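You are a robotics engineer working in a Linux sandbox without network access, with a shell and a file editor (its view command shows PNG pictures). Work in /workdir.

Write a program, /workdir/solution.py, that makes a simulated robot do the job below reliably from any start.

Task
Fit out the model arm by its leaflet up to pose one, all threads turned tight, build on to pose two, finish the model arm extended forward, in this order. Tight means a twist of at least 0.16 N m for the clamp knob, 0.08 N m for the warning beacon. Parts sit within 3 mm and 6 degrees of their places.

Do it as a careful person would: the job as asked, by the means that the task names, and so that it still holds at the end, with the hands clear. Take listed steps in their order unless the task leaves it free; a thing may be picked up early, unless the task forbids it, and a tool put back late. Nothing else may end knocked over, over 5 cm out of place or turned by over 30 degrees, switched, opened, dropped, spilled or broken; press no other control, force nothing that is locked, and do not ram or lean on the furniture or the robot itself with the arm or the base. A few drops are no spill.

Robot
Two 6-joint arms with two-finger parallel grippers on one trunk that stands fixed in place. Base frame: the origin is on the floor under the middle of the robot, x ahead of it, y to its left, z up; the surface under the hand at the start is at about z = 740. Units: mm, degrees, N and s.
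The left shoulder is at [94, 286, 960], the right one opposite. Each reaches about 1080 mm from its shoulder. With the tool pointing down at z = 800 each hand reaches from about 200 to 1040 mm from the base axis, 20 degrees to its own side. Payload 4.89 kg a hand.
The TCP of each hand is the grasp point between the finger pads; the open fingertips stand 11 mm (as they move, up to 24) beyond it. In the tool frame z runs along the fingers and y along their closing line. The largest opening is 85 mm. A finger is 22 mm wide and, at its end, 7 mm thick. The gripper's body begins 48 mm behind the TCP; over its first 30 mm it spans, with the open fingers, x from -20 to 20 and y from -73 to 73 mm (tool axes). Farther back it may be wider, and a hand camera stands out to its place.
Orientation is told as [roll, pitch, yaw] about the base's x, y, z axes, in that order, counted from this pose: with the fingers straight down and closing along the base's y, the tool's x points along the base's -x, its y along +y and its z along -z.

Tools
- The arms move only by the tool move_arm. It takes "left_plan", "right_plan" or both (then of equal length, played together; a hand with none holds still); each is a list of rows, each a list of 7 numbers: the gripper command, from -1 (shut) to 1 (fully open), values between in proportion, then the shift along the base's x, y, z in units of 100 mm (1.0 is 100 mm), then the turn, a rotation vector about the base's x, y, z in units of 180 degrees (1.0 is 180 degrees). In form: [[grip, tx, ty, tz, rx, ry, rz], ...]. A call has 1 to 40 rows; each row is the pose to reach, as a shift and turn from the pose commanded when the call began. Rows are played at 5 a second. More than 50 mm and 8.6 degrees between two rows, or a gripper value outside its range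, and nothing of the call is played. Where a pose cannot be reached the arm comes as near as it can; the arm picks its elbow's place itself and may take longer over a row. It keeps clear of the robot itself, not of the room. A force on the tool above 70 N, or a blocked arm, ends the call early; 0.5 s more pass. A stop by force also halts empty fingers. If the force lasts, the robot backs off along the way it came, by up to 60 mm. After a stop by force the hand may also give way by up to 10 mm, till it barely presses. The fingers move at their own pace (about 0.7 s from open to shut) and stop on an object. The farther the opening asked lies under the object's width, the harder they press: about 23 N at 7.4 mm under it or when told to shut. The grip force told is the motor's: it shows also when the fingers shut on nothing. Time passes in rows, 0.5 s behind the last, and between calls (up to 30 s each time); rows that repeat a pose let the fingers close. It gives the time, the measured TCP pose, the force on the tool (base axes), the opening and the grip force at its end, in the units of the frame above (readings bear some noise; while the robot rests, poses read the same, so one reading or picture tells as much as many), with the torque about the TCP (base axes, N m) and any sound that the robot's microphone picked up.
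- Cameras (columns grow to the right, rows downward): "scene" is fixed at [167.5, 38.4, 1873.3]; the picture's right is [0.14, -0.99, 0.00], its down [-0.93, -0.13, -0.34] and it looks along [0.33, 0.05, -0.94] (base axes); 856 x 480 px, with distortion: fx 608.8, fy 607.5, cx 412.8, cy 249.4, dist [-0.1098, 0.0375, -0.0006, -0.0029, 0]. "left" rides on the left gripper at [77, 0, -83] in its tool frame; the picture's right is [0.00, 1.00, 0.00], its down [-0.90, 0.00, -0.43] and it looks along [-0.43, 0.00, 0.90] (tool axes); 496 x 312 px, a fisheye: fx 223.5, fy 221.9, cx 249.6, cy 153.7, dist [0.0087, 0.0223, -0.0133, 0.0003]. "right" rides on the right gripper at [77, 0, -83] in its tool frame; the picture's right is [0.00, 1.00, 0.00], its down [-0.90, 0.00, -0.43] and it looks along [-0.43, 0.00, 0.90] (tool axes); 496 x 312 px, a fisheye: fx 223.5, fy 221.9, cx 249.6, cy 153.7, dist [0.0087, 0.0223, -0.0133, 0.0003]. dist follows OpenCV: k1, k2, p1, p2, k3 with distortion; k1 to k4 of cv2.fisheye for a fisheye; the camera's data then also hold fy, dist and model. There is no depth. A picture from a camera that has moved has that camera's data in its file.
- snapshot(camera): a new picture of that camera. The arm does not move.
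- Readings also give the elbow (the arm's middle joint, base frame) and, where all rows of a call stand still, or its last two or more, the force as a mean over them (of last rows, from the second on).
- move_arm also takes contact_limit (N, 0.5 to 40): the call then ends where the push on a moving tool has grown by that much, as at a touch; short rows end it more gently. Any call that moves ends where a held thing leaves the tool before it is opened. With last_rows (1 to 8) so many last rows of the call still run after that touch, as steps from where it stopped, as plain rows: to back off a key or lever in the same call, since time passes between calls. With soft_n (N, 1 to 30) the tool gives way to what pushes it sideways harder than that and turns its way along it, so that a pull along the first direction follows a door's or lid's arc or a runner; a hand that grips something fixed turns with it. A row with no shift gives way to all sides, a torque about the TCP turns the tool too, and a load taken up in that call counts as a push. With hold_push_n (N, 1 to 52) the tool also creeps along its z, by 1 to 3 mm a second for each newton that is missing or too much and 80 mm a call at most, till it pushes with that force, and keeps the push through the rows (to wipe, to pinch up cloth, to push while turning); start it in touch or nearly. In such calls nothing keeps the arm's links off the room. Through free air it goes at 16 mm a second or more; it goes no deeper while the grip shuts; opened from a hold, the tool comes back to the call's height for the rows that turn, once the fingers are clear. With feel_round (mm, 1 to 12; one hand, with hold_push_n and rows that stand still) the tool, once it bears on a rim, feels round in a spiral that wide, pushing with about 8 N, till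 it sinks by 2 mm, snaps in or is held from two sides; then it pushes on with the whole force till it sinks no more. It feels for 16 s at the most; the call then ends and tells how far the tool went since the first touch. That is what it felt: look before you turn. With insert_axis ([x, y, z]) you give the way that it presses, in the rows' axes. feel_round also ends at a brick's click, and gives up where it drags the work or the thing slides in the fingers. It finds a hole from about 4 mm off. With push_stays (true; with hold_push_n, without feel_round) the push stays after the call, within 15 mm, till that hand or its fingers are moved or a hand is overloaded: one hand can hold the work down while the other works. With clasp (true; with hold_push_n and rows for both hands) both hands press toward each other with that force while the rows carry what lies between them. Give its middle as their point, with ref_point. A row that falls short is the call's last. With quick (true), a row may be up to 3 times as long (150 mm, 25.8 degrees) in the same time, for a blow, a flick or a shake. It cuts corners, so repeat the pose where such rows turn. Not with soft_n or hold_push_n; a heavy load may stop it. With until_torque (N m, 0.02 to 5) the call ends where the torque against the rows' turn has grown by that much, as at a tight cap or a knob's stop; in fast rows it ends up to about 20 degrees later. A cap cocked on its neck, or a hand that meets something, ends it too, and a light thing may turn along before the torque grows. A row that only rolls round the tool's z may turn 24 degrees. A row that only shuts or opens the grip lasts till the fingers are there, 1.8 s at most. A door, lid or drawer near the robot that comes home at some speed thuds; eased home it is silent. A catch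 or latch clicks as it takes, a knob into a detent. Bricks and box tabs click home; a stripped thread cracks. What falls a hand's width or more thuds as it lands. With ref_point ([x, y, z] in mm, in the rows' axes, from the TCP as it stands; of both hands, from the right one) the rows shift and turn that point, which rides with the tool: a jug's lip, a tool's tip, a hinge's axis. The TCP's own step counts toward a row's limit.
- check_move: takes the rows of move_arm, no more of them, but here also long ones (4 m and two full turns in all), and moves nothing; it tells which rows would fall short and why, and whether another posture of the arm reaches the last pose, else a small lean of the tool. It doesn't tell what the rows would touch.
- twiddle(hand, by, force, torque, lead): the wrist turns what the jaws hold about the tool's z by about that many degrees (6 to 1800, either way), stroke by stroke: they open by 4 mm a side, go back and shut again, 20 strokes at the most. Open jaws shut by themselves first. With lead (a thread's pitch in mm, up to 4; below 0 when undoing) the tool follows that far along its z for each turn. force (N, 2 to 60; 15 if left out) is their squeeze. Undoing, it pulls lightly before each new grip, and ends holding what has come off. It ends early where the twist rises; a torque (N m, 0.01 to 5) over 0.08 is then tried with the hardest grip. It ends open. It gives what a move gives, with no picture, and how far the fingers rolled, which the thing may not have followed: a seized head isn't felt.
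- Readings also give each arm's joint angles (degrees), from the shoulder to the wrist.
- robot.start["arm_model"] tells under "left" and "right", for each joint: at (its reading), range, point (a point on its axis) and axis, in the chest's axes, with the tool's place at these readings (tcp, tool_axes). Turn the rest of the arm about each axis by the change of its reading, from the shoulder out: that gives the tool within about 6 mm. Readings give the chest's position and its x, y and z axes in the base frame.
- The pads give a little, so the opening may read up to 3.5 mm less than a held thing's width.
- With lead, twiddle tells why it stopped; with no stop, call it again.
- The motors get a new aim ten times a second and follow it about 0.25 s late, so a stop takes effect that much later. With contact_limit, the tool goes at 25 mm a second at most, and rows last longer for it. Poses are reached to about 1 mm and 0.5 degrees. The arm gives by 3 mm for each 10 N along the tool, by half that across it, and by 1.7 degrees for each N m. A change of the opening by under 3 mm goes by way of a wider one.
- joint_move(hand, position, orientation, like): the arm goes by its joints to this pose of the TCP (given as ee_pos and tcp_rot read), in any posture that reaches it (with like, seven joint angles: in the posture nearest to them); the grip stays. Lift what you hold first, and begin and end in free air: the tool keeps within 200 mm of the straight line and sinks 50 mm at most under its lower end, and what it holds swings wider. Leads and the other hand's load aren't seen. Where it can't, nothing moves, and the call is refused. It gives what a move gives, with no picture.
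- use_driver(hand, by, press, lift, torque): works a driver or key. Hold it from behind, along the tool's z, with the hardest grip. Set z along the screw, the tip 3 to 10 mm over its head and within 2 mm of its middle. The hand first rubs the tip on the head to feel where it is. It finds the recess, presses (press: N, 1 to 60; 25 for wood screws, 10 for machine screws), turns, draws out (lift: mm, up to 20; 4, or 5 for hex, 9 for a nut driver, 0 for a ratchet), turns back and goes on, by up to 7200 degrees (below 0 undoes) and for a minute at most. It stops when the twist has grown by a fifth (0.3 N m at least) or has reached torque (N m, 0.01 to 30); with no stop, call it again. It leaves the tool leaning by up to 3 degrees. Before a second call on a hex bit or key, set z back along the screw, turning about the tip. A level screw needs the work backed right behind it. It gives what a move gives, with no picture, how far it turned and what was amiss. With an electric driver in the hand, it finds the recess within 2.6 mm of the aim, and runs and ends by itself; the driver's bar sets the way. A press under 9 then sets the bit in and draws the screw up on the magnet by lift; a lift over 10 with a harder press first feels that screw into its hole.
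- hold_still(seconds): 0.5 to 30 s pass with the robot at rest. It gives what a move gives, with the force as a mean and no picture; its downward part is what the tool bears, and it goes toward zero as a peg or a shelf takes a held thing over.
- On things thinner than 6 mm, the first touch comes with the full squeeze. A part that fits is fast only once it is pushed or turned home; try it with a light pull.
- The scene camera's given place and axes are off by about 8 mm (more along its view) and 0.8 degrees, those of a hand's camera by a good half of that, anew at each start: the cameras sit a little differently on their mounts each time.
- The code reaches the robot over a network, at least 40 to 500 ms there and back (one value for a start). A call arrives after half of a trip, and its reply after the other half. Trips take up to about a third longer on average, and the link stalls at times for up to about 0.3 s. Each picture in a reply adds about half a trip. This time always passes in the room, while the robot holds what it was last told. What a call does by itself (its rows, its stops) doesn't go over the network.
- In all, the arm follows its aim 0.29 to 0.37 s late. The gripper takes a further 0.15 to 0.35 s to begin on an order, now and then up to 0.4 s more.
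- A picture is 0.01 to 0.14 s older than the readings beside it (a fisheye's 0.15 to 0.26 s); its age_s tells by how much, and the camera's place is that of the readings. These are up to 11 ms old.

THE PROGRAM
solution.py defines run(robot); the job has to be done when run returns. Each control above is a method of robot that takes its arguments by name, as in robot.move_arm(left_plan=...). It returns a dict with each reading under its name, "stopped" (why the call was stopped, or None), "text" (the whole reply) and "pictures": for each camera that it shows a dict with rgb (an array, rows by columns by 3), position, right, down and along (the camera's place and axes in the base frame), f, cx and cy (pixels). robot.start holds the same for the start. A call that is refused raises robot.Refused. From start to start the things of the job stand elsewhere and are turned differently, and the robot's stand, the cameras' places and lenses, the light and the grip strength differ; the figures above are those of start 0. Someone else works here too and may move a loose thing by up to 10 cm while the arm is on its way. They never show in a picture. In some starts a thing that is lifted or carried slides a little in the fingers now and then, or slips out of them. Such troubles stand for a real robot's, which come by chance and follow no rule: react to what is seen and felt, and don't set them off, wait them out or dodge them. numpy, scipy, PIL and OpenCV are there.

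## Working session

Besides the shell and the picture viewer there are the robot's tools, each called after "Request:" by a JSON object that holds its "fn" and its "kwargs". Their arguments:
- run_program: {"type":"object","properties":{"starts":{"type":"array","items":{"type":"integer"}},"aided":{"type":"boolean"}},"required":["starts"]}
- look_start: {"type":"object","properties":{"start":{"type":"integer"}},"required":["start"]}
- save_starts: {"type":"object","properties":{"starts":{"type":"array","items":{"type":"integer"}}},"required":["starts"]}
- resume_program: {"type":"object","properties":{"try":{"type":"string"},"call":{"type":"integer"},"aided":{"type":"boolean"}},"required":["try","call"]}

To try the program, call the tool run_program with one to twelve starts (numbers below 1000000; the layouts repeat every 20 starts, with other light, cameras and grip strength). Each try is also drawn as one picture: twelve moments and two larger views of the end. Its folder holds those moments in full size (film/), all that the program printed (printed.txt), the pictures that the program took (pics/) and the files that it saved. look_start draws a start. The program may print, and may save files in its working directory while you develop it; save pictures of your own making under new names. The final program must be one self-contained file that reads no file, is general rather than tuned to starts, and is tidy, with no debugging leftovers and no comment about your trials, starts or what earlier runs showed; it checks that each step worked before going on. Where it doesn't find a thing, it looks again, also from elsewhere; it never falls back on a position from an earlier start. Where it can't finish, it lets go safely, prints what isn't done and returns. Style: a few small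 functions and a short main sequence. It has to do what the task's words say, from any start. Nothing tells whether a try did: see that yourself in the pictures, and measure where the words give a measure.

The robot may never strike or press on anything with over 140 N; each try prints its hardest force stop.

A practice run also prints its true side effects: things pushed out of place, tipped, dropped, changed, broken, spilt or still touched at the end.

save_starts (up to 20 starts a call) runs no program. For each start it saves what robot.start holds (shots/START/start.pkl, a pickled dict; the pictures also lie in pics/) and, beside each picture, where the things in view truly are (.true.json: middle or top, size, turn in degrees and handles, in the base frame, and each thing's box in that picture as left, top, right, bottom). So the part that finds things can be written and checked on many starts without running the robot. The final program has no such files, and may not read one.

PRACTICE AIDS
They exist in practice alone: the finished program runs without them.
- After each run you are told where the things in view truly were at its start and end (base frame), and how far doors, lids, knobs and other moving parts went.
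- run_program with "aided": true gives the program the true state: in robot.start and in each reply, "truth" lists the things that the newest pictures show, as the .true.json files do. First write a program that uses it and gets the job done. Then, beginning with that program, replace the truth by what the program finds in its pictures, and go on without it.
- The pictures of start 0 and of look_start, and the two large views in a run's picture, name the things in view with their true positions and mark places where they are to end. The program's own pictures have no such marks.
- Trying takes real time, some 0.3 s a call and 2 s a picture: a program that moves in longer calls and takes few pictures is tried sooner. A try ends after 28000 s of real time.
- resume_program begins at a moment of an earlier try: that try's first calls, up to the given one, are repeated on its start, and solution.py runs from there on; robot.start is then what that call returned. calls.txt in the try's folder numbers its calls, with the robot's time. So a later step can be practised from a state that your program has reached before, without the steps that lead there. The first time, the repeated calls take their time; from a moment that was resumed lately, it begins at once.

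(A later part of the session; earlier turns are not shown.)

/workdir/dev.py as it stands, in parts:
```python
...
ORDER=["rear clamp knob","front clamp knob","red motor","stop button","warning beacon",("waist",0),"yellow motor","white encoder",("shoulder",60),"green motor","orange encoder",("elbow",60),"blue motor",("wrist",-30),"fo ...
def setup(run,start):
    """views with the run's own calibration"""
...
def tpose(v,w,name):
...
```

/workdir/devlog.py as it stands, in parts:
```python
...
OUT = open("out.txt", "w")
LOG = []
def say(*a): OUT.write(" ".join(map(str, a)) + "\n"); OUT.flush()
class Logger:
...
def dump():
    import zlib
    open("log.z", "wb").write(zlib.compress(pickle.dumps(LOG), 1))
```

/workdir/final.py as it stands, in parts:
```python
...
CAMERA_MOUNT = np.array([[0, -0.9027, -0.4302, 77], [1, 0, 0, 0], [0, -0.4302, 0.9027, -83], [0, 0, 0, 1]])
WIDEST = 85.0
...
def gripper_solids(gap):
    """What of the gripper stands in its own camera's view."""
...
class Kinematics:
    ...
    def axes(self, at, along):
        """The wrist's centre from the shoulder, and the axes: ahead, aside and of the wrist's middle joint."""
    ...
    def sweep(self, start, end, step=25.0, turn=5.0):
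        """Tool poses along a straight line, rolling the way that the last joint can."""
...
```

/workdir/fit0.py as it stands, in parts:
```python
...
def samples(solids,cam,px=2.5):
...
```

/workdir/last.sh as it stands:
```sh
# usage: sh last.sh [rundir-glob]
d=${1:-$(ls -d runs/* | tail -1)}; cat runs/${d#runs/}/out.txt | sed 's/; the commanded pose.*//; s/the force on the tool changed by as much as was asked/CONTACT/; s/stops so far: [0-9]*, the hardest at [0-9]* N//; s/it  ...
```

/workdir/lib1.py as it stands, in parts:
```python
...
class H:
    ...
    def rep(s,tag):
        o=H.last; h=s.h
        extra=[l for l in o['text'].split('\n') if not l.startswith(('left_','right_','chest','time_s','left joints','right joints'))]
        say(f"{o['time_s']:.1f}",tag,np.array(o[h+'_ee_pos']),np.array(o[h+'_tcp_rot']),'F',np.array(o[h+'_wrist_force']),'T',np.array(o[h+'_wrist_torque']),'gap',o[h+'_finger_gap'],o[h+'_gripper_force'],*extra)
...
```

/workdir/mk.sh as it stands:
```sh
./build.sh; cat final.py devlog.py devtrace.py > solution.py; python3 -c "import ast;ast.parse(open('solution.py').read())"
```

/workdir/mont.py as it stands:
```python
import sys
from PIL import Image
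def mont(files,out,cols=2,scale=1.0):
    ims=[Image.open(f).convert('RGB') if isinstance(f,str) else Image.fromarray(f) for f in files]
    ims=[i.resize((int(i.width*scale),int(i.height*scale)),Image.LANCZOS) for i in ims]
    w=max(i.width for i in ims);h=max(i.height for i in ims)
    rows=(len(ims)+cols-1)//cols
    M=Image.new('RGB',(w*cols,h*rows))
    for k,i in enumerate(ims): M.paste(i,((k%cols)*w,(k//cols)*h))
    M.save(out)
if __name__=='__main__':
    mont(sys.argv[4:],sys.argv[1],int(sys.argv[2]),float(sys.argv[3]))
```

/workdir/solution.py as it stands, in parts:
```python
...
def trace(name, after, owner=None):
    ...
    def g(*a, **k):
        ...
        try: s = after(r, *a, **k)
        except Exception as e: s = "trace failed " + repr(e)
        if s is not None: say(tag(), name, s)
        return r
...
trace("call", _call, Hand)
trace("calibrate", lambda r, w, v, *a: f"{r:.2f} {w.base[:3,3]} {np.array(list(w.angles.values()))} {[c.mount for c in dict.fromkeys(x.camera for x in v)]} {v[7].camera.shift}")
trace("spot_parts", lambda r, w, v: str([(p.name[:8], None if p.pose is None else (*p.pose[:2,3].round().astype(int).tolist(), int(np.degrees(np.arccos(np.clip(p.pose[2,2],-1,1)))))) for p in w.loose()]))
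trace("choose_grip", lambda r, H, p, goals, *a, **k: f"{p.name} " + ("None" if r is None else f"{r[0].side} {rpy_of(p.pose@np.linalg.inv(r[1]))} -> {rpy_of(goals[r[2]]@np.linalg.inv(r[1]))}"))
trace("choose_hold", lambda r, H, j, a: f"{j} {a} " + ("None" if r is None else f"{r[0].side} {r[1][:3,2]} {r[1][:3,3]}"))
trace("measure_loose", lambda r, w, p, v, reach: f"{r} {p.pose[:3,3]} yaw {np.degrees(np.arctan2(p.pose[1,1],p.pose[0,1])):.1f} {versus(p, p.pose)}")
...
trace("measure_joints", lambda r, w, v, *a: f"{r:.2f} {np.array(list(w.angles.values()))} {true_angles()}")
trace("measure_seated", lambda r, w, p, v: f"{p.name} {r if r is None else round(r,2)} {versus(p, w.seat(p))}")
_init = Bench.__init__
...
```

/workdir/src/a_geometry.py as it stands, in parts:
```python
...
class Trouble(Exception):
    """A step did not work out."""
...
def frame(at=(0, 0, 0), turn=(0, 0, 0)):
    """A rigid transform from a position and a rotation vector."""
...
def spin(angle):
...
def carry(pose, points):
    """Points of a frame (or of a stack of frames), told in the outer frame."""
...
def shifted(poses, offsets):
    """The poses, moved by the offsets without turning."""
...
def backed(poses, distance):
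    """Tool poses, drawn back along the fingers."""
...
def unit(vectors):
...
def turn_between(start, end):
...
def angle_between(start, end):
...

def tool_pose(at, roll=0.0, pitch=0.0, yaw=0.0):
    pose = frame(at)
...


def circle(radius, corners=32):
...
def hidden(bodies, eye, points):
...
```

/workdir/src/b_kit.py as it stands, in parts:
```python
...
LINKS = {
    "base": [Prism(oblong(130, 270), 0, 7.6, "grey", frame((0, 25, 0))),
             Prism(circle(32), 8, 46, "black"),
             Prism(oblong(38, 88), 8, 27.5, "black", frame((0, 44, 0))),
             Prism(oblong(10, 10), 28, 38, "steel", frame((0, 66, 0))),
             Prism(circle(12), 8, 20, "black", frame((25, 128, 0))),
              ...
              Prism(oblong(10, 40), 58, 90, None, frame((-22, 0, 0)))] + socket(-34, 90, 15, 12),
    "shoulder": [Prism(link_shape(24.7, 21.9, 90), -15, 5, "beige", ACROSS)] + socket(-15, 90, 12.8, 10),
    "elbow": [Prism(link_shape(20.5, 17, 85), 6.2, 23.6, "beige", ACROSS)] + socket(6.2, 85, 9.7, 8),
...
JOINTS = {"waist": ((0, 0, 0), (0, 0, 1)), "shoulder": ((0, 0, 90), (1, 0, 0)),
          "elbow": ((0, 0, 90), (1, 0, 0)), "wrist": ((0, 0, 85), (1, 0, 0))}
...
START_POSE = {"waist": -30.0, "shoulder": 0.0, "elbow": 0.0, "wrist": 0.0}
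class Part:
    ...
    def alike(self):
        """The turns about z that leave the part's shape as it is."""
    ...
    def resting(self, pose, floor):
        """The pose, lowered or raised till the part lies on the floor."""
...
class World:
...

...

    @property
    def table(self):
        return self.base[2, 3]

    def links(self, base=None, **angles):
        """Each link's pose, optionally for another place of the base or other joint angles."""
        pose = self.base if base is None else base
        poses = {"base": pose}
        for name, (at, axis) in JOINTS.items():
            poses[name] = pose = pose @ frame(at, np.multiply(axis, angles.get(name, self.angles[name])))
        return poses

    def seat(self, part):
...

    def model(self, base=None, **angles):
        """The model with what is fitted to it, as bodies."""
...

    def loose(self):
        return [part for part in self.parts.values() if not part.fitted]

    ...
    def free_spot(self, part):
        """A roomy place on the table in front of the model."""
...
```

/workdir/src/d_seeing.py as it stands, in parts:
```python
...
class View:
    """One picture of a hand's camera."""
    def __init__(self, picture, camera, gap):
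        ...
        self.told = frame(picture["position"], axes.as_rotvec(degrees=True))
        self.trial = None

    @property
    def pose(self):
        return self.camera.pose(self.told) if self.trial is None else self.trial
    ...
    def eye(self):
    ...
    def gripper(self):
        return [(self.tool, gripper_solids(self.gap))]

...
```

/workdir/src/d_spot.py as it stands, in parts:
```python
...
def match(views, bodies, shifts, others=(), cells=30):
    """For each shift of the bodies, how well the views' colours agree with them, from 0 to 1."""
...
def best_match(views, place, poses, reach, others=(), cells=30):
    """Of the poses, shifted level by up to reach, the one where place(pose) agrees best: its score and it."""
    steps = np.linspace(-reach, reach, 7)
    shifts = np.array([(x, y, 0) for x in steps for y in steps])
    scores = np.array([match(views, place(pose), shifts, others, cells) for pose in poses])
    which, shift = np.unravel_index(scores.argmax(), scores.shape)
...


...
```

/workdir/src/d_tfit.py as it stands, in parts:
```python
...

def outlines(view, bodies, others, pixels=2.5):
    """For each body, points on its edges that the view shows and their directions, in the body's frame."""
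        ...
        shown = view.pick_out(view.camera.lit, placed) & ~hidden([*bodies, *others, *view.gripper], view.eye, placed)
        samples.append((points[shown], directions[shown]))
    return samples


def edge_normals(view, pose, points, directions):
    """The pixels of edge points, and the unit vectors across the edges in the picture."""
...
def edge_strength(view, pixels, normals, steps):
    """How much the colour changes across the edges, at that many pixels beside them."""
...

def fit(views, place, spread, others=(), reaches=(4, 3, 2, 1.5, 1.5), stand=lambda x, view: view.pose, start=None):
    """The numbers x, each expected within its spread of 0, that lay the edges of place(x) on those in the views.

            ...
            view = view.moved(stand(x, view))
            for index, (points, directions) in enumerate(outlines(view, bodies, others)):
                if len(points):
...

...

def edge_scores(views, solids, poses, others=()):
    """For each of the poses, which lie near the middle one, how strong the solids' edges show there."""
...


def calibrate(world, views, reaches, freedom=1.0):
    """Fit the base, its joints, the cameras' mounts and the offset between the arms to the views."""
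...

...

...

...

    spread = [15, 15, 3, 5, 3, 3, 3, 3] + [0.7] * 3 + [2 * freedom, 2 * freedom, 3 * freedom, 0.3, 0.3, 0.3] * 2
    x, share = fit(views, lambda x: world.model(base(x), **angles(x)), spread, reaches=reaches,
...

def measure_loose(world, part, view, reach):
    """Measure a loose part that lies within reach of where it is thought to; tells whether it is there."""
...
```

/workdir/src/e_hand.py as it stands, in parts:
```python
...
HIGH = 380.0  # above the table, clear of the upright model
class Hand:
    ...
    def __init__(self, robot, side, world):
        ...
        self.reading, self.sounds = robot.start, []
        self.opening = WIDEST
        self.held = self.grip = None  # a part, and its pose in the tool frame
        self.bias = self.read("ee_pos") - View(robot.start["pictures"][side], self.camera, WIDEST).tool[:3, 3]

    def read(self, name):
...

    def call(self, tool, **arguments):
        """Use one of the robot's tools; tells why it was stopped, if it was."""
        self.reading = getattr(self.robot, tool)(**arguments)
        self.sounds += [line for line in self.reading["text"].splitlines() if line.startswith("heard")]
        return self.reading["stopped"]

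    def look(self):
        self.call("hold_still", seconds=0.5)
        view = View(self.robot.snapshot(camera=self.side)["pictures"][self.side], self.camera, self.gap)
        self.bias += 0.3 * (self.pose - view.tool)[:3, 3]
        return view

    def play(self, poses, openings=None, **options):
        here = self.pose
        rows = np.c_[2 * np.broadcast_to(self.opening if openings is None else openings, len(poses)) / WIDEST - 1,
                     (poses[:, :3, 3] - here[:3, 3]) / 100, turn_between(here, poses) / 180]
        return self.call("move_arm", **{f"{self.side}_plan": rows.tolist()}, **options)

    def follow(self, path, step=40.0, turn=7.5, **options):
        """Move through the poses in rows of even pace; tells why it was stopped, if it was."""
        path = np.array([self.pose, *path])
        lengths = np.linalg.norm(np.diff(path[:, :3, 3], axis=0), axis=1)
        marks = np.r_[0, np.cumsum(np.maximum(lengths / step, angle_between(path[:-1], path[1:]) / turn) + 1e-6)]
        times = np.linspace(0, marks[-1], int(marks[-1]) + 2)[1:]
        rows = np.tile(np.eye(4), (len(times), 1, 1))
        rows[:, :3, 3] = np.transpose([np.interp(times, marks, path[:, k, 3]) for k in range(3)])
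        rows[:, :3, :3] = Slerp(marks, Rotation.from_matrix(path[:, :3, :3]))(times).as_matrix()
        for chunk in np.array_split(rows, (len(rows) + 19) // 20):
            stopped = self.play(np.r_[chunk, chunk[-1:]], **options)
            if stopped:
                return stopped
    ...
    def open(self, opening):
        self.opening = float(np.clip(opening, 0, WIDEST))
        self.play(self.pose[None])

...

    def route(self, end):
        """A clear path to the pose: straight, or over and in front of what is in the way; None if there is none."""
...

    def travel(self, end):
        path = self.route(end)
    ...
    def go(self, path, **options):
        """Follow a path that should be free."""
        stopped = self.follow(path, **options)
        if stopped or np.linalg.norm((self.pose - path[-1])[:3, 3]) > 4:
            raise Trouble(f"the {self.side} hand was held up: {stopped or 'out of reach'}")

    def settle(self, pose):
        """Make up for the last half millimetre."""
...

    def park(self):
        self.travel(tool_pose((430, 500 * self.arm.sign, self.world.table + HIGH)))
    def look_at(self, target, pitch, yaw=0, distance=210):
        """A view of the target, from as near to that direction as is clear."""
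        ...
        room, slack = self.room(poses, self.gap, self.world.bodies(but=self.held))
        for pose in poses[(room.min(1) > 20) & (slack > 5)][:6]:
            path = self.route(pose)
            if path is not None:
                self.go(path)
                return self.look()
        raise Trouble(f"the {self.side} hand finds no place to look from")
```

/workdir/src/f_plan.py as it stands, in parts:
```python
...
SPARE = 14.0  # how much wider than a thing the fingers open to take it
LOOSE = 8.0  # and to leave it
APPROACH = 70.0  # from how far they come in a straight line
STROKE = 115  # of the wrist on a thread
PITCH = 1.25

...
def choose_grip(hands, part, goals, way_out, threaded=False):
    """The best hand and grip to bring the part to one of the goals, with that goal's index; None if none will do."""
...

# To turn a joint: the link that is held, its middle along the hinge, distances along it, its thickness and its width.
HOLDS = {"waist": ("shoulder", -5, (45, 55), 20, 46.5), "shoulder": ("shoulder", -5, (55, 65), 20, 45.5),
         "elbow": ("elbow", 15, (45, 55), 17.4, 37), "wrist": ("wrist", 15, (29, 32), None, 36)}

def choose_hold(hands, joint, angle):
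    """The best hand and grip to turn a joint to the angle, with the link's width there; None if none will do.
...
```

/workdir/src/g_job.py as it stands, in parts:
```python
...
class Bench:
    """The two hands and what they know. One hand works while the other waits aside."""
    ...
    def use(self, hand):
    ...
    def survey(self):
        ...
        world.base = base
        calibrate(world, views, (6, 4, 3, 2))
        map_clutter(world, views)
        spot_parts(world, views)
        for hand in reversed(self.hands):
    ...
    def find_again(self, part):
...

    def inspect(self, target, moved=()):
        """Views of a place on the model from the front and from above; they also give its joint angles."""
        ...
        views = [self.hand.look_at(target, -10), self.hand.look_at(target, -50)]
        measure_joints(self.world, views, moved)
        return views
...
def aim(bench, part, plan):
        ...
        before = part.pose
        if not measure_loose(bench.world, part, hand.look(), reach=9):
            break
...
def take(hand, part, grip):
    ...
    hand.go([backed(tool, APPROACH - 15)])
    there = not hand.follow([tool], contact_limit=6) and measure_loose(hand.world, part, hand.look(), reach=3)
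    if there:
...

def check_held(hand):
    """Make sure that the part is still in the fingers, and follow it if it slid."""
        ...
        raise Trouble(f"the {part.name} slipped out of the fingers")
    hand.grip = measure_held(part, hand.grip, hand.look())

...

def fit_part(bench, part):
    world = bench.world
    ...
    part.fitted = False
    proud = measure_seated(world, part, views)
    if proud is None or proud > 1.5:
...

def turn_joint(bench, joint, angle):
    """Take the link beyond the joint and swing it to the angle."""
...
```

```bash
cd /workdir && cp -r src src_016 && python3 - <<'E'
def sub(f,a,b):
    s=open(f).read(); assert a in s,(f,a); open(f,'w').write(s.replace(a,b))
def cut(f,a,b,new):
    s=open(f).read(); i=s.index(a); j=s.index(b,i) if b else len(s); open(f,'w').write(s[:i]+new+s[j:])
# geometry
sub('src/a_geometry.py','''def tool_pose(''','''def distance_between(start, end):
    return np.linalg.norm((end - start)[..., :3, 3], axis=-1)


def grid(*axes):
    """Every combination of the values along the axes."""
    return np.array(list(itertools.product(*axes)), float)


def tool_pose(''')
# seeing
sub('src/d_seeing.py','''        self.trial = None

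''','''        self.trial = None
        self.load = []  # what is held and hides the things behind it

''')
sub('src/d_seeing.py','return [(self.tool, gripper_solids(self.gap))]','return [(self.tool, gripper_solids(self.gap)), *self.load]')
sub('src/d_spot.py','''    shifts = np.array([(x, y, 0) for x in steps for y in steps])
''','''    shifts = grid(steps, steps, [0])
''')
f='src/d_tfit.py'
sub(f,'def outlines(view, bodies, others, pixels=2.5):','def outlines(view, bodies, others, pixels=2.5, keep=None):')
sub(f,'''        samples.append((points[shown]''','''        shown &= keep(placed) if keep else True
        samples.append((points[shown]''')
sub(f,'''def fit(views, place, spread, others=(), reaches=(4, 3, 2, 1.5, 1.5), stand=lambda x, view: view.pose, start=None):
''','''def fit(views, place, spread, others=(), reaches=(4, 3, 2, 1.5, 1.5), stand=lambda x, view: view.pose, start=None,
        keep=None):
''')
sub(f,'enumerate(outlines(view, bodies, others)):','enumerate(outlines(view, bodies, others, keep=keep)):')
cut(f,'def edge_scores','def calibrate','''def edge_scores(views, bodies, motions, others=()):
    """For each small motion of the bodies, how strong their edges show there, from 0 to 1."""
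    total, count = np.zeros(len(motions)), 10
    for view in views:
        for (pose, _), (points, directions) in zip(bodies, outlines(view, bodies, others, pixels=4)):
            for chunk in np.array_split(np.arange(len(motions)), len(motions) // 40 + 1) if len(points) else ():
                pixels, normals = edge_normals(view, motions[chunk] @ pose, points, directions)
                strength = edge_strength(view, pixels.reshape(-1, 2), normals.reshape(-1, 2), np.zeros(1))
                total[chunk] += np.tanh(strength / 30).reshape(len(chunk), -1).sum(1)
            count += len(points)
    return total / count


def best_edges(views, solids, poses, shifts, others=()):
    """Of the poses, each with each shift, the one where the solids' edges show best: its score and it."""
    scores = np.array([edge_scores(views, [(pose, solids)], shifted(np.eye(4), shifts), others) for pose in poses])
    which, shift = np.unravel_index(scores.argmax(), scores.shape)
    return scores.max(), shifted(poses[which], shifts[shift])


''')
sub(f,'def calibrate(world, views, reaches, freedom=1.0):','def calibrate(world, views, reaches):')
sub(f,'[0.7] * 3 + [2 * freedom, 2 * freedom, 3 * freedom, 0.3, 0.3, 0.3] * 2','[0.7] * 3 + [3, 3, 7, 0.4, 0.4, 0.4] * 2')
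cut(f,'def measure_loose',None,'''def nudged(part, pose, shift=(0, 0, 0), turn=(0, 0, 0)):
    """The part's pose, shifted and turned about its centre along the outer axes."""
    centre = carry(pose, [part.centre])[0]
    return frame(centre + shift, turn) @ frame(-centre) @ pose


def shows(views, part, pose, others):
    """How well the colours agree with the part being there."""
    return match(views, [(pose, part.solids)], np.zeros((1, 3)), others)[0]


def search_loose(world, part, view):
    """Correct the pose of a loose part that is known to some 10 mm."""
    others = world.model()
    pose = best_match([view], lambda pose: [(pose, part.solids)], [part.pose], 12, others)[1]
    yaws = range(-45, 45, 5) if part.folds or abs(pose[2, 2]) < 0.9 else [0]
    poses = [nudged(part, pose, turn=(0, 0, yaw)) for yaw in yaws]
    part.pose = best_edges([view], part.solids, poses, grid(range(-5, 6), range(-5, 6), [0]), others)[1]


def measure_loose(world, part, views):
    """Measure a loose part that is known to 2 mm; tells whether the last of the views shows it."""
    others, pose = world.model(), part.pose
    floor = world.floor(carry(pose, [part.centre])[0])

    def placed(x):
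        return part.resting(nudged(part, pose, (*x[:2], 0), (0, 0, x[3])) @ frame(turn=(0, x[4], 0)), floor + x[2])

    lying = abs(pose[2, 2]) < 0.9
    spread = (2, 2, 0.5, 5 if part.folds or lying else 1e-3, 5 if part.dropped and lying else 1e-3)
    x, share = fit(views, lambda x: [(placed(x), part.solids)], spread, others, reaches=(5, 4, 3, 2, 1.5, 1.5))
    part.pose = placed(x)
    return share > 0.4 and shows(views[-1:], part, part.pose, others) > 0.62


def measure_held(part, grip, view):
    """Where a held part is in the tool frame now: it may have slid or turned between the pads."""
    def held(x):
        return view.tool @ nudged(part, grip, (x[0], x[1], x[2]), (0, x[3], 0)) @ spin(x[4])

    steps = np.arange(-8, 8.1, 0.8)
    slides = grid(steps, [0], steps) @ view.tool[:3, :3].T
    best, slid = best_edges([view], part.solids, [held((0, 0, 0, turn, 0)) for turn in range(-15, 16, 3)], slides)
    spread = np.array([0.7, 0.3, 0.7, 0.7, 2 if part.round and part.folds else 1e-3])
    x = fit([view], lambda x: [(held(x), part.solids)], spread)[0]
    if best > 0.1 + edge_scores([view], [(held(x), part.solids)], np.eye(4)[None])[0]:
        grip = np.linalg.inv(view.tool) @ slid
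        x = fit([view], lambda x: [(held(x), part.solids)], spread * (3, 1, 3, 5, 1), reaches=(3, 2, 1.5, 1.5))[0]
    return np.linalg.inv(view.tool) @ held(x)


def measure_joints(world, views):
    """Measure the model's joint angles, each of which may be up to 20 degrees from where it is thought to be."""
    changes = np.arange(-20, 20.1, 0.5)
    for joint in JOINTS:
        poses = np.array([world.links(**{joint: world.angles[joint] + change})[joint] for change in changes])
        scores = edge_scores(views, world.model(beyond=joint), poses @ np.linalg.inv(world.links()[joint]), world.model())
        world.angles[joint] += changes[np.argmax(scores - 0.006 * abs(changes))]

    def angles(x):
        return {name: angle + change for (name, angle), change in zip(world.angles.items(), x)}

    x, share = fit(views, lambda x: world.model(frame(x[4:]) @ world.base, **angles(x)), [3] * 4 + [1] * 3)
    world.angles = angles(x)
    return share


def measure_seat(world, part, views):
    """The part's seat as these views show it, by the edges near it alone."""
    def state(x):
        return dict(base=frame(x[4:]) @ world.base, **{name: angle + change for (name, angle), change in zip(world.angles.items(), x)})

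    middle = world.seat(part)[:3, 3]
    x = fit(views, lambda x: world.model(**state(x)), (1, 1, 1, 3, 1.5, 1.5, 1.5), reaches=(4, 3, 2, 1.5, 1.5, 1.2),
            keep=lambda points: np.linalg.norm(points - middle, axis=1) < (80 if part.link == "base" else 50))[0]
    return world.links(**state(x))[part.link] @ part.seat


def measure_seated(world, part, views):
    """How far the part stands off its seat; None if it isn't there."""
    seat = world.seat(part)
    others = [body for body in world.model() if body[1] is not part.solids]
    pose = best_edges(views, part.solids, [seat], np.outer(np.arange(-3, part.depth + 4), seat[:3, 2]), others)[1]
    x, share = fit(views, lambda x: [(pose @ frame(x), part.solids)], (0.7, 0.7, 3), others)
    pose = pose @ frame(x)
    return (pose - seat)[:3, 3] @ seat[:3, 2] if share > 0.4 and shows(views, part, pose, others) > 0.5 else None
''')
# kit
cut('src/b_kit.py','    def model(self','    def loose','''    def model(self, base=None, beyond="base", **angles):
        """The model from a link outward, with what is fitted to it, as bodies."""
        links = self.links(base, **angles)
        names = list(LINKS)[list(LINKS).index(beyond):]
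        parts = [part for part in self.parts.values() if part.fitted and part.link in names]
        return [(links[name], LINKS[name]) for name in names] + [(links[p.link] @ p.seat, p.solids) for p in parts]

''')
# hand
f='src/e_hand.py'
sub(f,'''        self.opening = WIDEST
''','''        self.opening = WIDEST
        self.miss = np.zeros(6)  # the shift and the turn from the pose that is reached to the one commanded
''')
cut(f,'    def call(','    def follow','''    def call(self, tool, **arguments):
        """Use one of the robot's tools; tells why it was stopped, if it was."""
        self.reading = getattr(self.robot, tool)(**arguments)
        self.sounds += [line for line in self.reading["text"].splitlines() if line.startswith("heard")]
        self.miss *= tool == "hold_still"
        return self.reading["stopped"]

    def look(self):
        self.call("hold_still", seconds=0.5)
        view = View(self.robot.snapshot(camera=self.side)["pictures"][self.side], self.camera, self.gap)
        self.bias += 0.3 * (self.pose - view.tool)[:3, 3]
        return view

    def steps_to(self, poses):
        return np.c_[(poses - self.pose)[:, :3, 3], turn_between(self.pose, poses)]

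    def play(self, poses, openings=None, **options):
        """One row for each pose. Rows count from the pose commanded last, which is tracked through the arm's play."""
        grips = 2 * np.broadcast_to(self.opening if openings is None else openings, len(poses)) / WIDEST - 1
        rows = np.c_[grips, (self.steps_to(poses) - self.miss) / np.repeat((100, 180), 3)]
        stopped = self.call("move_arm", **{f"{self.side}_plan": rows.tolist()}, **options)
        if not stopped and "hold_push_n" not in options:
            if distance_between(self.pose, poses[-1]) > 1.5:
                self.call("hold_still", seconds=0.5)
            miss = self.steps_to(poses[-1:])[0]
            loaded = np.linalg.norm(self.read("wrist_force")) > 4
            self.miss = miss * (1.0 if loaded else 0.75 if np.linalg.norm(miss[:3]) < 1.6 else 0.0)
        return stopped

''')
cut(f,'    def route','    def travel','''    def ways(self, start, end):
        """Lists of poses to pass through: straight, or away from the model, over it and in front of it."""
        ends, base = np.array([start, end]), self.world.base[:3, 3]
        ways = [[start, end]]
        for away, height, front in itertools.product((0, 50), (0, 110, 180, 260, HIGH), (1000, -150, -260)):
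            cleared = shifted(ends, away * unit((ends[:, :3, 3] - base) * (1, 1, 0)))
            raised = shifted(cleared, np.outer(np.maximum(base[2] + height - ends[:, 2, 3], 0), (0, 0, 1)))
            drawn = shifted(raised, np.outer(np.minimum(base[0] + front - cleared[:, 0, 3], 0), (1, 0, 0)))
            ways += [[start, *drawn, end], [start, cleared[0], raised[0], *drawn, raised[1], cleared[1], end]]
        lengths = [sum(distance_between(*pair) for pair in itertools.pairwise(way)).round() for way in ways]
        return [ways[index] for index in np.unique(lengths, return_index=True)[1]]

    def route(self, end):
        """The shortest roomy path to the pose, or else the roomiest; None if there is none."""
        start, bodies = self.pose, self.world.bodies(but=self.held)
        solids = self.held.solids if self.held else ()
        load = [(*carry(self.grip, [solid.middle])[0], 0.8 * solid.radius) for solid in solids]
        ends = np.array([start, end])
        margins = self.room(ends, self.gap, bodies, load)[0].min(1) - 1
        most, roomiest = min(margins.min(), 5), None
        for way in self.ways(start, end):
            path = np.concatenate([self.arm.sweep(*pair) for pair in itertools.pairwise(way)])
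            room, slack = self.room(path, self.gap, bodies, load)
            wanted = np.minimum((margins + 0.05 * distance_between(path[:, None], ends)).min(1), 14)
            if slack.min() > -2 and (room.min(1) > wanted).all():
                return path
            if slack.min() > -2 and room.min() > most:
                most, roomiest = room.min() + 0.5, path
        return roomiest

''')
sub(f,'if stopped or np.linalg.norm((self.pose - path[-1])[:3, 3]) > 4:','if stopped or distance_between(self.pose, path[-1]) > 6:')
cut(f,'    def settle','    def park','')
sub(f,'''        for pose in poses[(room.min(1) > 20) & (slack > 5)][:6]:
            path = self.route(pose)
            if path is not None:
                self.go(path)
                return self.look()
        raise Trouble(f"the {self.side} hand finds no place to look from")''','''        if not self.reach_any(poses[(room.min(1) > 20) & (slack > 5)][:6]):
            raise Trouble(f"the {self.side} hand finds no place to look from")
        return self.look()''')
cut(f,'    def travel','    def go(','''    def reach_any(self, poses):
        """Go to the first of the poses that there is a way to; tells whether there was one."""
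        path = next((path for path in map(self.route, poses) if path is not None), None)
        if path is not None:
            self.go(path)
        return path is not None

    def travel(self, end):
        if not self.reach_any([end]):
            raise Trouble(f"the {self.side} hand has no clear way")

''')
# job
f='src/g_job.py'
sub('src/f_plan.py','PITCH = 1.25','PITCH = 1.25  # of the threads\nLEAD_IN = 4.5  # how far a threaded part slides on before its thread takes\nUP = np.array([0.0, 0.0, 1.0])')
sub('src/f_plan.py','''# To turn a joint:''','''def choose_move(hands, part):
    """A hand, a grip and the goal that it brings the part to: its seat, or else a better rest on the table."""
    world = hands[0].world
    goals = world.seat(part) @ part.alike()
    choice = choose_grip(hands, part, goals, goals[0, :3, 2], threaded=bool(part.torque))
    if choice:
        return *choice[:2], part.alike()[choice[2]], True
    spot = frame(world.free_spot(part))
    for rest in part.rests:
        goals = np.concatenate([spot @ spin(yaw) @ rest @ part.alike() for yaw in range(0, 360, 45)])
        choice = choose_grip(hands, part, goals, UP)
        if choice:
            return *choice[:2], goals[choice[2]], False
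    raise Trouble(f"no grip takes the {part.name}")


# To turn a joint:''')
cut(f,'    def inspect',None,'''    def inspect(self, target):
        """Views of a place on the model from above and from the front; they also give its joint angles."""
        views = [self.hand.look_at(target, -10), self.hand.look_at(target, -50)]
        measure_joints(self.world, views)
        return views

    def standoff(self, part):
        """How far the part stands off its seat; None if it isn't there."""
        return measure_seated(self.world, part, self.inspect(self.world.seat(part)[:3, 3]))


# ---------------------------------------------------------------- taking a part and letting it go

def size_up(bench, part):
    """Measure the part from above with the hand that is to take it; gives that view."""
    if part.pose is None:
        bench.find_again(part)
    hand = bench.use(choose_move(bench.hands, part)[0])
    view = hand.look_at(carry(part.pose, [part.centre])[0], 10, distance=165)
    search_loose(bench.world, part, view)
    if not measure_loose(bench.world, part, [view]):
        part.pose = None
        raise Trouble(f"the {part.name} is not where it was")
    return view


def take(hand, part, grip, view):
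    """Come down on the part, see that it is still there, grip it and lift it."""
    tool, width = part.pose @ np.linalg.inv(grip), part.width(grip[1, :3])
    hand.open(width + SPARE)
    hand.travel(backed(tool, APPROACH))
    there = not hand.follow([tool], contact_limit=6) and measure_loose(hand.world, part, [view, hand.look()])
    if there:
        tool = part.pose @ np.linalg.inv(grip)
        hand.follow([tool])
        hand.open(0)
        there = abs(hand.gap - width) < 3.5
    if not there:
        hand.open(width + SPARE)
        hand.follow([backed(hand.pose, APPROACH)])
        part.pose = None
        raise Trouble(f"the {part.name} was not between the fingers")
    hand.held, hand.grip = part, shifted(grip, (np.linalg.inv(hand.pose) @ tool)[:3, 3] * (1, 0, 1))
    hand.go([backed(tool, APPROACH)])


def check_held(hand):
    """Make sure that the part is still in the fingers, and follow it if it slid."""
    view = hand.look()
    if not hand.holding:
        raise Trouble(f"the {hand.held.name} slipped out of the fingers")
    hand.grip = measure_held(hand.held, hand.grip, view)


def leave(hand, way_out):
    """Open the fingers and draw them off the part."""
    part, hand.held = hand.held, None
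    hand.open(part.width(hand.grip[1, :3]) + LOOSE)
    hand.follow([shifted(hand.pose, way_out * APPROACH)])


def lay_down(hand, pose):
    """Put the held part on the table."""
    part = hand.held
    hand.travel(shifted(pose @ np.linalg.inv(hand.grip), UP * APPROACH))
    check_held(hand)
    tool = pose @ np.linalg.inv(hand.grip)
    hand.follow([shifted(tool, UP * 4)], contact_limit=4) or hand.follow([shifted(tool, -UP)], step=1, contact_limit=3)
    part.pose = pose
    leave(hand, UP)


def free_hand(hand):
    """After trouble, put back what the hand still holds, or note that it fell."""
    part = hand.held
    if part and hand.holding:
        lay_down(hand, part.pose)
    elif part:
        hand.held, part.pose, part.dropped = None, None, True


# ---------------------------------------------------------------- putting a part on

def sight_seat(hand, tool):
    """Measure the held part's seat, with the hand turned as it will be there, so that errors cancel."""
    world, part = hand.world, hand.held
    seat, bodies, views = world.seat(part), world.bodies(but=part), []
    marks = carry(seat, np.c_[circle(14, 8), np.full(8, part.depth + 1)])
    for side in (-1, 1):
        offsets = grid((-30, 0, -55, 30), (30 * side, 55 * side, 0), (10, -20, -50))
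        poses = shifted(tool, APPROACH * seat[:3, 2]) @ shifted(np.eye(4), offsets)
        covered = [hidden([*bodies, (pose, gripper_solids(hand.gap)), (pose @ hand.grip, part.solids)],
                          (pose @ CAMERA_MOUNT)[:3, 3], marks).sum() for pose in poses]
        room, slack = hand.room(poses, hand.gap, bodies)
        costs = 20 * np.array(covered) + distance_between(poses, tool) - 0.8 * abs(offsets[:, 1]).clip(0, 35)
        if hand.reach_any([poses[k] for k in costs.argsort() if room[k].min() > 12 and slack[k] > 0][:4]):
            views.append(hand.look())
            views[-1].load = [(views[-1].tool @ hand.grip, part.solids)]
    return measure_seat(world, part, views)


def standing_off(hand, seat):
    return (hand.pose @ hand.grip - seat)[:3, 3] @ seat[:3, 2]


def engage(hand, seat):
    """Set the held part on its peg or into its socket, feeling round it with touches too light to move a joint."""
    part = hand.held

    def tool(height, aside=(0, 0)):
        return seat @ frame((*aside, height)) @ np.linalg.inv(hand.grip)

    hand.travel(tool(APPROACH))
    hand.go([tool(part.depth + 14)])
    check_held(hand)
    hand.go([tool(part.depth + 6), tool(part.depth + 2.5)], step=4, contact_limit=4)
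    for aside in [(0, 0), (0, 0), *circle(1.2, 6), *circle(2.3, 10)]:
        stopped = hand.follow([tool(part.depth + 1.5, aside), tool(part.depth - 3.5, aside)], step=0.6, contact_limit=3.5)
        if not hand.holding:
            raise Trouble(f"the {part.name} slipped out of the fingers")
        if standing_off(hand, seat) < part.depth - 2.2:
            return
        hand.follow([shifted(hand.pose, 2.5 * seat[:3, 2])])
    hand.follow([tool(APPROACH)])
    raise Trouble(f"the {part.name} does not go on")


def press_home(hand, seat):
    """Push the part on, harder each time, till it clicks."""
    for force in (8, 13, 22):
        if any("snap" in sound for sound in hand.sounds):
            return
        hand.follow([shifted(hand.commanded, -seat[:3, 2] * (standing_off(hand, seat) + force / 4))], step=1, contact_limit=force)


def tighten(hand, seat, grip):
    """Run the part down its thread in a grip so light that it slips at the end, then twist it tight."""
    part, width = hand.held, hand.gap
    run = part.depth - LEAD_IN
    hand.follow([shifted(hand.commanded, -UP * (standing_off(hand, seat) - run + 1))], step=0.6, contact_limit=3)
    hand.open(width + LOOSE)
    angles = np.linspace(0, STROKE, 6)
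    for height in np.arange(run, 0, -PITCH * STROKE / 360):
        start = shifted(seat @ np.linalg.inv(grip), UP * height)
        if hand.play(np.array([start @ spin(angle) for angle in (0, *angles, *angles[::-1])]),
                     [hand.opening] + [width - 2] * 6 + [hand.opening] * 6):
            hand.open(hand.opening)
            hand.go(hand.arm.sweep(hand.pose, start))
    for _ in range(int(run / PITCH * 360 / STROKE) + 5):
        stopped = hand.call("twiddle", hand=hand.side, by=STROKE, force=25, torque=part.torque, lead=PITCH)
        if stopped:
            return "twist" in stopped
        hand.go(hand.arm.sweep(hand.pose, start))
    return False


def fit_part(bench, part):
    """Bring the part onto its seat; one that lies badly is first laid down better."""
    view = size_up(bench, part)
    hand, grip, goal, direct = choose_move(bench.hands, part)
    take(bench.use(hand), part, grip, view)
    if not direct:
        return lay_down(hand, goal)
    seat = sight_seat(hand, bench.world.seat(part) @ goal @ np.linalg.inv(hand.grip)) @ goal
    hand.sounds.clear()
    engage(hand, seat)
    if part.torque:
        tighten(hand, seat, grip)
    else:
        press_home(hand, seat)
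    leave(hand, seat[:3, 2])
    part.fitted = True
    proud = bench.standoff(part)
    if proud is None:
        part.fitted, part.pose, part.dropped = False, None, True
    if proud is None or proud > 1.5:
        raise Trouble(f"the {part.name} is not home")


def turn_joint(bench, joint, angle):
    """Take the link beyond the joint and swing it to the angle."""
    world, link = bench.world, HOLDS[joint][0]
    choice = choose_hold(bench.hands, joint, angle)
    if choice is None:
        raise Trouble(f"no grip turns the {joint}")
    hand, hold, width = bench.use(choice[0]), *choice[1:]
    tool = world.links()[link] @ hold
    hand.open(width + SPARE)
    hand.travel(backed(tool, APPROACH))
    if not hand.follow([tool], contact_limit=8):
        hand.open(0)
        stages = np.linspace(world.angles[joint], angle + np.copysign(1.5, angle - world.angles[joint]), 30)
        hand.follow([world.links(**{joint: stage})[link] @ hold for stage in stages], step=8, turn=3)
        world.angles[joint] += turn_between(tool, hand.pose) @ world.links()[joint][:3, :3] @ JOINTS[joint][1]
        hand.open(width + SPARE)
    hand.follow([backed(hand.pose, APPROACH)])
    bench.inspect(world.links()[link][:3, 3])


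# ---------------------------------------------------------------- the job

STEPS = ["rear clamp knob", "front clamp knob", "red motor", "stop button", "warning beacon", ("waist", 0),
         "yellow motor", "white encoder", ("shoulder", 60), "green motor", "orange encoder",  # pose one
         ("elbow", 60), "blue motor",  # pose two
         ("wrist", -30), "force sensor", "model hand"]  # extended forward


def undone(world, steps):
    """What these steps ask for and isn't so: joints to turn, then parts to fit."""
    pose = {**START_POSE, **dict(step for step in steps if step not in world.parts)}
    return ([(joint, angle) for joint, angle in pose.items() if abs(world.angles[joint] - angle) > 6]
            + [step for step in steps if step in world.parts and not world.parts[step].fitted])


def work_through(bench, steps):
    """Do and redo the steps till they all hold."""
    for _ in range(8):
        left = undone(bench.world, steps)
        if not left:
            return
        try:
            free_hand(bench.hand)
            if left[0] in bench.world.parts:
                fit_part(bench, bench.world.parts[left[0]])
            else:
                turn_joint(bench, *left[0])
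        except Trouble as trouble:
            print(f"{trouble}; trying again")
    raise Trouble("it does not work out")


def run(robot):
    bench = Bench(robot)
    bench.survey()
    for count in range(len(STEPS)):
        work_through(bench, STEPS[:count + 1])
    bench.hand.park()
''')
f='src/e_hand.py'
sub(f,'''    @property
    def gap(self):
        return float(min(self.read("finger_gap"), WIDEST))
''','''    @property
    def commanded(self):
        return frame(self.pose[:3, 3] + self.miss[:3], self.miss[3:]) @ frame(-self.pose[:3, 3]) @ self.pose

    @property
    def gap(self):
        return float(min(self.read("finger_gap"), WIDEST))

    @property
    def holding(self):
        return self.held is not None and self.gap > self.held.width(self.grip[1, :3]) - 6
''')
sub(f,'self.play(self.pose[None])','self.play(self.commanded[None])')
sub(f,'path = np.array([self.pose, *path])','path = np.array([self.commanded, *path])')
sub(f,'lengths = np.linalg.norm(np.diff(path[:, :3, 3], axis=0), axis=1)','lengths = distance_between(path[:-1], path[1:])')
E
cat > devtrace.py <<'E'

# ---- tracing
import functools as _ft, os
RB = [None]
BENCH = [None]
SEAT = [None]
def _short(o, h):
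    extra = " ".join(l for l in o["text"].split("\n") if not l.startswith(("left_", "right_", "chest", "time_s", "left joints", "right joints")))
    return f"F {np.array(o[h+'_wrist_force'])} gap {o[h+'_finger_gap']} " + extra.split("; the commanded")[0]
def tag(): return f"{RB[0].n:4d} {RB[0].time:4.0f}"
def true_of(name, near=None):
    c = [t for t in (RB[0].truth or []) if t["name"] in name]
    if near is not None: c.sort(key=lambda t: np.linalg.norm(t["centre"] - near))
    return c[0] if c else None
def versus(part, pose):
    c = carry(pose, [part.centre])[0]; t = true_of(part.name, c)
    return "" if t is None else f"err {(c - t['centre']).round(1)} y{t['yaw']:.0f} t{t['tilt']}"
def trace(name, after, owner=None):
    f = getattr(owner, name) if owner else globals()[name]
    def g(*a, **k):
        r = f(*a, **k)
        try: s = after(r, *a, **k)
        except Exception as e: s = "trace failed " + repr(e)
        if s is not None: say(tag(), name, s)
        return r
    setattr(owner, name, g) if owner else globals().__setitem__(name, g)
def rpy_of(T): return Rotation.from_matrix(T[:3,:3]*[-1,1,-1]).as_euler('xyz',degrees=True).round()
def true_angles():
    d = {t["name"].split()[-1]: t["now"] for t in (RB[0].truth or []) if "now" in t and "model" in t["name"]}
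    return np.array([d.get("turret", np.nan) - 30] + [d.get(j, np.nan) for j in ("shoulder", "elbow", "wrist")])
def _call(r, h, tool, **k):
    o = h.reading
    if r or "heard" in o["text"] or "reach" in o["text"] or tool == "twiddle" or k.get("contact_limit") in (3.5, 8, 13, 22) and h.held:
        ht = ""
        if h.held is not None and SEAT[0] is not None: ht = "rel " + str((np.linalg.inv(SEAT[0]) @ h.pose @ h.grip)[:3, 3].round(1))
        return f"{h.side[0]} {k.get('contact_limit', '' if tool == 'move_arm' else tool)} {ht} {_short(o, h.side)}"
def _seat(r, w, p, v):
    SEAT[0] = r
    return f"{len(v)} d {(np.linalg.inv(w.seat(p)) @ r)[:3,3].round(1)} {angle_between(w.seat(p), r):.1f}"
def state():
    b = BENCH[0]; w = b.world
    return copy.deepcopy(dict(base=w.base, angles=w.angles, apart=w.apart.astype(np.float16), cur=b.hand.side, parts={n: {k: v for k, v in vars(p).items() if k in ("pose", "fitted", "dropped", "tight", "doubts")} for n, p in w.parts.items()},
        hands={h.side: dict(cam={k: getattr(h.camera, k) for k in ("mount", "shift", "white")}, held=h.held and h.held.name, **{k: getattr(h, k) for k in ("bias", "opening", "grip", "miss")}) for h in b.hands}))
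def mark(name, owner=None):
    f = getattr(owner, name) if owner else globals()[name]
    def g(*a, **k):
        s = state()
        if STATES: s.pop("apart")
        STATES.append((RB[0].n, name, s)); return f(*a, **k)
    setattr(owner, name, g) if owner else globals().__setitem__(name, g)
trace("call", _call, Hand)
trace("calibrate", lambda r, w, v, *a: None if len(v) < 10 else f"{r:.2f} {w.base[:3,3]} {np.array(list(w.angles.values()))} {[c.mount for c in dict.fromkeys(x.camera for x in v)]} {v[7].camera.shift}")
trace("spot_parts", lambda r, w, v: " ".join(f"{p.name[:3]}:" + ("None" if p.pose is None else "%d,%d,t%d" % (*p.pose[:2,3].round(), np.degrees(np.arccos(np.clip(p.pose[2,2],-1,1))))) for p in w.loose()))
trace("take", lambda r, h, p, g, v: f"== {p.name} {h.side} {rpy_of(h.pose)} gap {h.gap}")
trace("choose_hold", lambda r, H, j, a: f"== {j} {a} " + ("None" if r is None else f"{r[0].side} {r[1][:3,2]} {r[1][:3,3]}"))
trace("measure_loose", lambda r, w, p, v: f"{r} yaw {np.degrees(np.arctan2(p.pose[1,1],p.pose[0,1])):.0f} {versus(p, p.pose)}")
trace("measure_held", lambda r, p, g, v, *a: f"{rpy_of(v.tool)} d {(carry(r,[p.centre])-carry(g,[p.centre]))[0].round(1)} {turn_between(g, r)[1]:.1f} {versus(p, v.tool@r)}")
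trace("measure_joints", lambda r, w, v, *a: f"{r:.2f} {np.array(list(w.angles.values())).round(1)} true {true_angles()}")
trace("measure_seat", _seat)
trace("measure_seated", lambda r, w, p, v: f"{p.name} {r if r is None else round(r,2)} {versus(p, w.seat(p))}")
for _n in ("fit_part", "turn_joint", "take", "sight_seat", "check_held", "measure_seated", "measure_joints", "measure_loose", "search_loose", "spot_parts", "free_hand"): mark(_n) if _n != "spot_parts" else None
_init = Bench.__init__
def _bench_init(s, robot):
    _init(s, robot); BENCH[0] = s
Bench.__init__ = _bench_init
_run = run
def run(robot):
    RB[0] = Logger(robot)
    try: _run(RB[0])
    except Exception: say(tag(), traceback.format_exc()[-900:]); print("CRASH", traceback.format_exc()[-120:])
    finally: say(tag(), "end cpu", time.process_time()); dump()
def print(*a):
    import builtins; builtins.print(*a); say(tag(), "PRINT", *a)
E
python3 - <<'E'
s=open('/workdir/devlog.py').read()
s=s.replace('LOG = []','LOG = []\nSTATES = []').replace('''pickle.dumps(LOG), 1))''','''pickle.dumps(LOG), 1))
    open("states.z", "wb").write(zlib.compress(pickle.dumps(STATES), 1))''')
open('/workdir/devlog.py','w').write(s)
E
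sh mk.sh; cat t.py | head -30
```

```text
from dev import *
import sys
L=load(13); V,cams=views_from(L); S=[v for v in V if v.tool[2,3]>1110]; w=truth_world(start_truth(0)); map_clutter(w,S)
H=[Hand(FakeRobot(L[0][2]),s,w) for s in('left','right')]
for st in ORDER:
    t=time.time()
    if isinstance(st,str):
        p=w.parts[st]; seat=w.seat(p); goals=seat@p.alike(); c=choose_grip(H,p,goals,seat[:3,2],bool(p.torque))
        if c:
            h,g,k=c; A=p.pose@np.linalg.inv(g); B=goals[k]@np.linalg.inv(g); b=w.bodies(but=p); wd=p.width(g[1,:3])
            print(st,h.side,rpy_of(A),rpy_of(B),g[:3,3],'room',h.room(deliveries(B[None],seat[:3,2],p.torque)[0],wd+LOOSE,b)[0].min().round(1),round(time.time()-t,1))
        else: print(st,None)
        p.fitted=True
    else:
        c=choose_hold(H,*st)
        if c:
            h,g,wd=c; A=w.links()[HOLDS[st[0]][0]]@g; w.angles[st[0]]=st[1]; B=w.links()[HOLDS[st[0]][0]]@g
            print(st,h.side,g[:3,2],g[:3,0],g[:3,3],round(wd),A[:3,2],B[:3,2],'room',h.room(approaches(B[None])[0],wd+SPARE,w.bodies())[0].min().round(1),round(time.time()-t,1))
        else: print(st,None)
        w.angles[st[0]]=st[1]
```

```bash
cd /workdir && cat > t2.py <<'E'
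from dev import *
L,V,cams,w=setup(16,3)
rng=np.random.default_rng(0)
def err(p,pose,v):
    P=tpose(v,w,p.name); return carry(pose,[p.centre])[0]-carry(P,[p.centre])[0], min(angle_between(pose,P@a) for a in p.alike()).round(1)
for a,b,n in ((175,179,'red motor'),(206,210,'stop button'),(232,236,'warning beacon'),(325,329,'yellow motor'),(352,356,'white encoder'),(396,400,'green motor'),(472,476,'blue motor'),(520,None,'force sensor'),(560,None,'force sensor'),(604,608,'force sensor'),(635,639,'model hand')):
    p=w.parts[n]; p.pose=nudged(p,tpose(V[a],w,n),(*rng.uniform(-8,8,2),0),(0,0,rng.uniform(-30,30)))
    t=time.time(); search_loose(w,p,V[a]); e0=err(p,p.pose,V[a]); r=measure_loose(w,p,[V[a]]); e1=err(p,p.pose,V[a])
    r2=b and measure_loose(w,p,[V[a],V[b]]); print(n,e0,r,e1,r2,err(p,p.pose,V[a]),round(time.time()-t,1))
for c,n in ((190,'red motor'),(217,'stop button'),(244,'warning beacon'),(335,'yellow motor')):
    p=w.parts[n]; v=V[c]; g=np.linalg.inv(v.tool)@tpose(v,w,n); g=measure_held(p,g,v)
    for k in range(3):
        g1=nudged(p,g,(rng.uniform(-5,5),0,rng.uniform(-5,5)),(0,rng.uniform(-8,8),0)); t=time.time(); g2=measure_held(p,g1,v)
        print(n,(g2-g)[:3,3],turn_between(g,g2),round(time.time()-t,1))
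for n in ORDER[:13]:
    if isinstance(n,str): w.parts[n].fitted=True
for cs,ang in (((509,512),(0,62,61,-30)),((509,512),(-5,55,70,-20)),((628,631),(0,62,61,-33)),((659,662),(0,62,61,-33))):
    w.angles=dict(zip(w.angles,ang)); t=time.time(); r=measure_joints(w,[V[c] for c in cs]); print(r,w.angles,time.time()-t)
    for n in ('blue motor','green motor','orange encoder','force sensor','model hand','front clamp knob','stop button'):
        p=w.parts[n]; o=[b for b in w.model() if b[1] is not p.solids]; print('   ',n,measure_seated(w,p,[V[c] for c in cs]),shows([V[c] for c in cs],p,w.seat(p),o).round(2))
w.angles=dict(zip(w.angles,(0,62.7,61,-33)))
print(carry(measure_seat(w,w.parts['force sensor'],[V[509],V[512]]),[(0,0,12),(0,0,20)]))
E
python3 t2.py
```

```text
red motor (array([-0.81,  0.32,  0.  ]), np.float64(2.5)) True (array([-1.76, -0.11,  0.98]), np.float64(0.7)) True (array([-2.08, -0.46,  1.21]), np.float64(0.3)) 0.3
stop button (array([-0.74,  0.01,  0.  ]), np.float64(5.2)) True (array([-0.73, -0.36,  1.18]), np.float64(5.2)) True (array([-0.65, -0.27,  1.77]), np.float64(5.2)) 0.1
warning beacon (array([-0.29, -0.33,  0.  ]), np.float64(2.6)) True (array([-0.86, -0.06,  1.45]), np.float64(2.6)) True (array([-0.88, -0.07,  1.38]), np.float64(2.6)) 0.1
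yellow motor (array([-0.04, -1.95,  0.  ]), np.float64(4.8)) True (array([-1.39,  0.24,  1.18]), np.float64(0.0)) True (array([-1.32,  0.19,  1.47]), np.float64(0.6)) 0.3
white encoder (array([-1.28, -0.46,  0.  ]), np.float64(1.2)) True (array([-0.94, -1.36,  1.2 ]), np.float64(1.2)) True (array([-0.82, -1.52,  1.19]), np.float64(1.2)) 0.1
green motor (array([-0.19, -0.19,  0.  ]), np.float64(2.5)) True (array([-0.67,  0.17,  0.79]), np.float64(0.1)) True (array([-0.5 ,  0.01,  0.94]), np.float64(0.3)) 0.3
blue motor (array([-1.2 ,  0.76,  0.  ]), np.float64(1.7)) True (array([-1.8 , -0.06,  0.74]), np.float64(0.1)) True (array([-1.51, -0.26,  1.  ]), np.float64(0.6)) 0.3
force sensor (array([-0.01, -0.27,  0.  ]), np.float64(1.2)) True (array([-0.21, -0.95,  1.02]), np.float64(0.0)) None (array([-0.21, -0.95,  1.02]), np.float64(0.0)) 0.2
force sensor (array([0.85, 0.14, 0.  ]), np.float64(10.2)) True (array([0.78, 0.57, 1.01]), np.float64(9.4)) None (array([0.78, 0.57, 1.01]), np.float64(9.4)) 0.2
force sensor (array([ 0.69, -0.03,  0.  ]), np.float64(9.0)) True (array([ 1.05, -0.09,  0.91]), np.float64(9.0)) True (array([0.68, 0.53, 1.09]), np.float64(5.4)) 0.3
model hand (array([-1.98,  1.22,  0.  ]), np.float64(3.1)) True (array([-2.65,  1.17,  0.81]), np.float64(0.8)) True (array([-2.3 ,  0.94,  1.  ]), np.float64(1.1)) 0.4
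red motor [-6.56  0.15 -7.99] [ -0.   -18.66   0.  ] 0.3
red motor [0.01 0.26 0.04] [ 0.    0.07 -0.  ] 0.4
red motor [ 0.02  0.25 -0.01] [-0.    0.02  0.  ] 0.3
stop button [ 1.04 -0.03 -1.44] [-0.   -1.79  0.  ] 0.3
stop button [ 3.39  0.02 -2.65] [-0.    2.02  0.  ] 0.3
stop button [ 0.46 -0.03 -1.22] [ 0.   -3.03 -0.  ] 0.3
warning beacon [ 0.75 -0.44 -0.24] [0.   1.61 0.  ] 0.3
warning beacon [ 0.79 -0.45 -0.35] [0.   1.56 0.  ] 0.3
warning beacon [-0.3  -0.22 -3.57] [-0.   -7.04  0.  ] 0.4
yellow motor [ 0.29 -0.01 -0.36] [-0.   -0.12  0.  ] 0.4
yellow motor [ 1.    0.12 -0.54] [ 0.    1.06 -0.  ] 0.5
yellow motor [-4.03  0.05  2.69] [ 0.   -1.95 -0.  ] 0.4
0.7950819672131147 {'waist': np.float64(0.0985210736095129), 'shoulder': np.float64(62.29614645234662), 'elbow': np.float64(60.87949383794218), 'wrist': np.float64(-32.976964773973634)} 0.9378128051757812
    blue motor 0.37134506645855375 0.8
    green motor 0.17543214042864 0.69
    orange encoder 0.9774777712354147 0.79
    force sensor None 0.22
    model hand None 0.37
    front clamp knob -2.054182478211146 0.8
    stop button -1.355624672715976 0.85
0.7972070431086824 {'waist': np.float64(0.09573620544248906), 'shoulder': np.float64(62.2949414725736), 'elbow': np.float64(60.878222798911), 'wrist': np.float64(-33.04047666882854)} 0.9522006511688232
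    blue motor 0.36429815318648956 0.8
    green motor 0.1742363498094692 0.69
    orange encoder 0.9650977626643091 0.79
    force sensor None 0.22
    model hand None 0.37
    front clamp knob -2.054182478211146 0.8
    stop button -1.355624672715976 0.85
0.8137651821862348 {'waist': np.float64(-4.066983608308483e-05), 'shoulder': np.float64(62.67433307736112), 'elbow': np.float64(70.17960465610436), 'wrist': np.float64(-34.22711638009802)} 0.930621862411499
    blue motor 0.27869883495987496 0.8
    green motor 0.3325064572450961 0.73
    orange encoder 1.0137675026636705 0.77
    force sensor None 0.33
    model hand None 0.38
    front clamp knob -1.5265462157875618 0.8
    stop button -1.0583047697397205 0.85
0.835857696371962 {'waist': np.float64(-0.04487755822605999), 'shoulder': np.float64(62.871350969145816), 'elbow': np.float64(69.9784938630848), 'wrist': np.float64(-33.76786326740892)} 0.9140567779541016
    blue motor 0.6444700972914673 0.79
    green motor 0.7021463195968621 0.72
    orange encoder 1.4146188912169948 0.77
    force sensor None 0.39
    model hand None 0.54
    front clamp knob -1.0469607315260419 0.8
    stop button -0.7365127370250093 0.85
[[ 684.3  -112.66  822.62]
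 [ 684.32 -120.66  822.52]]
```

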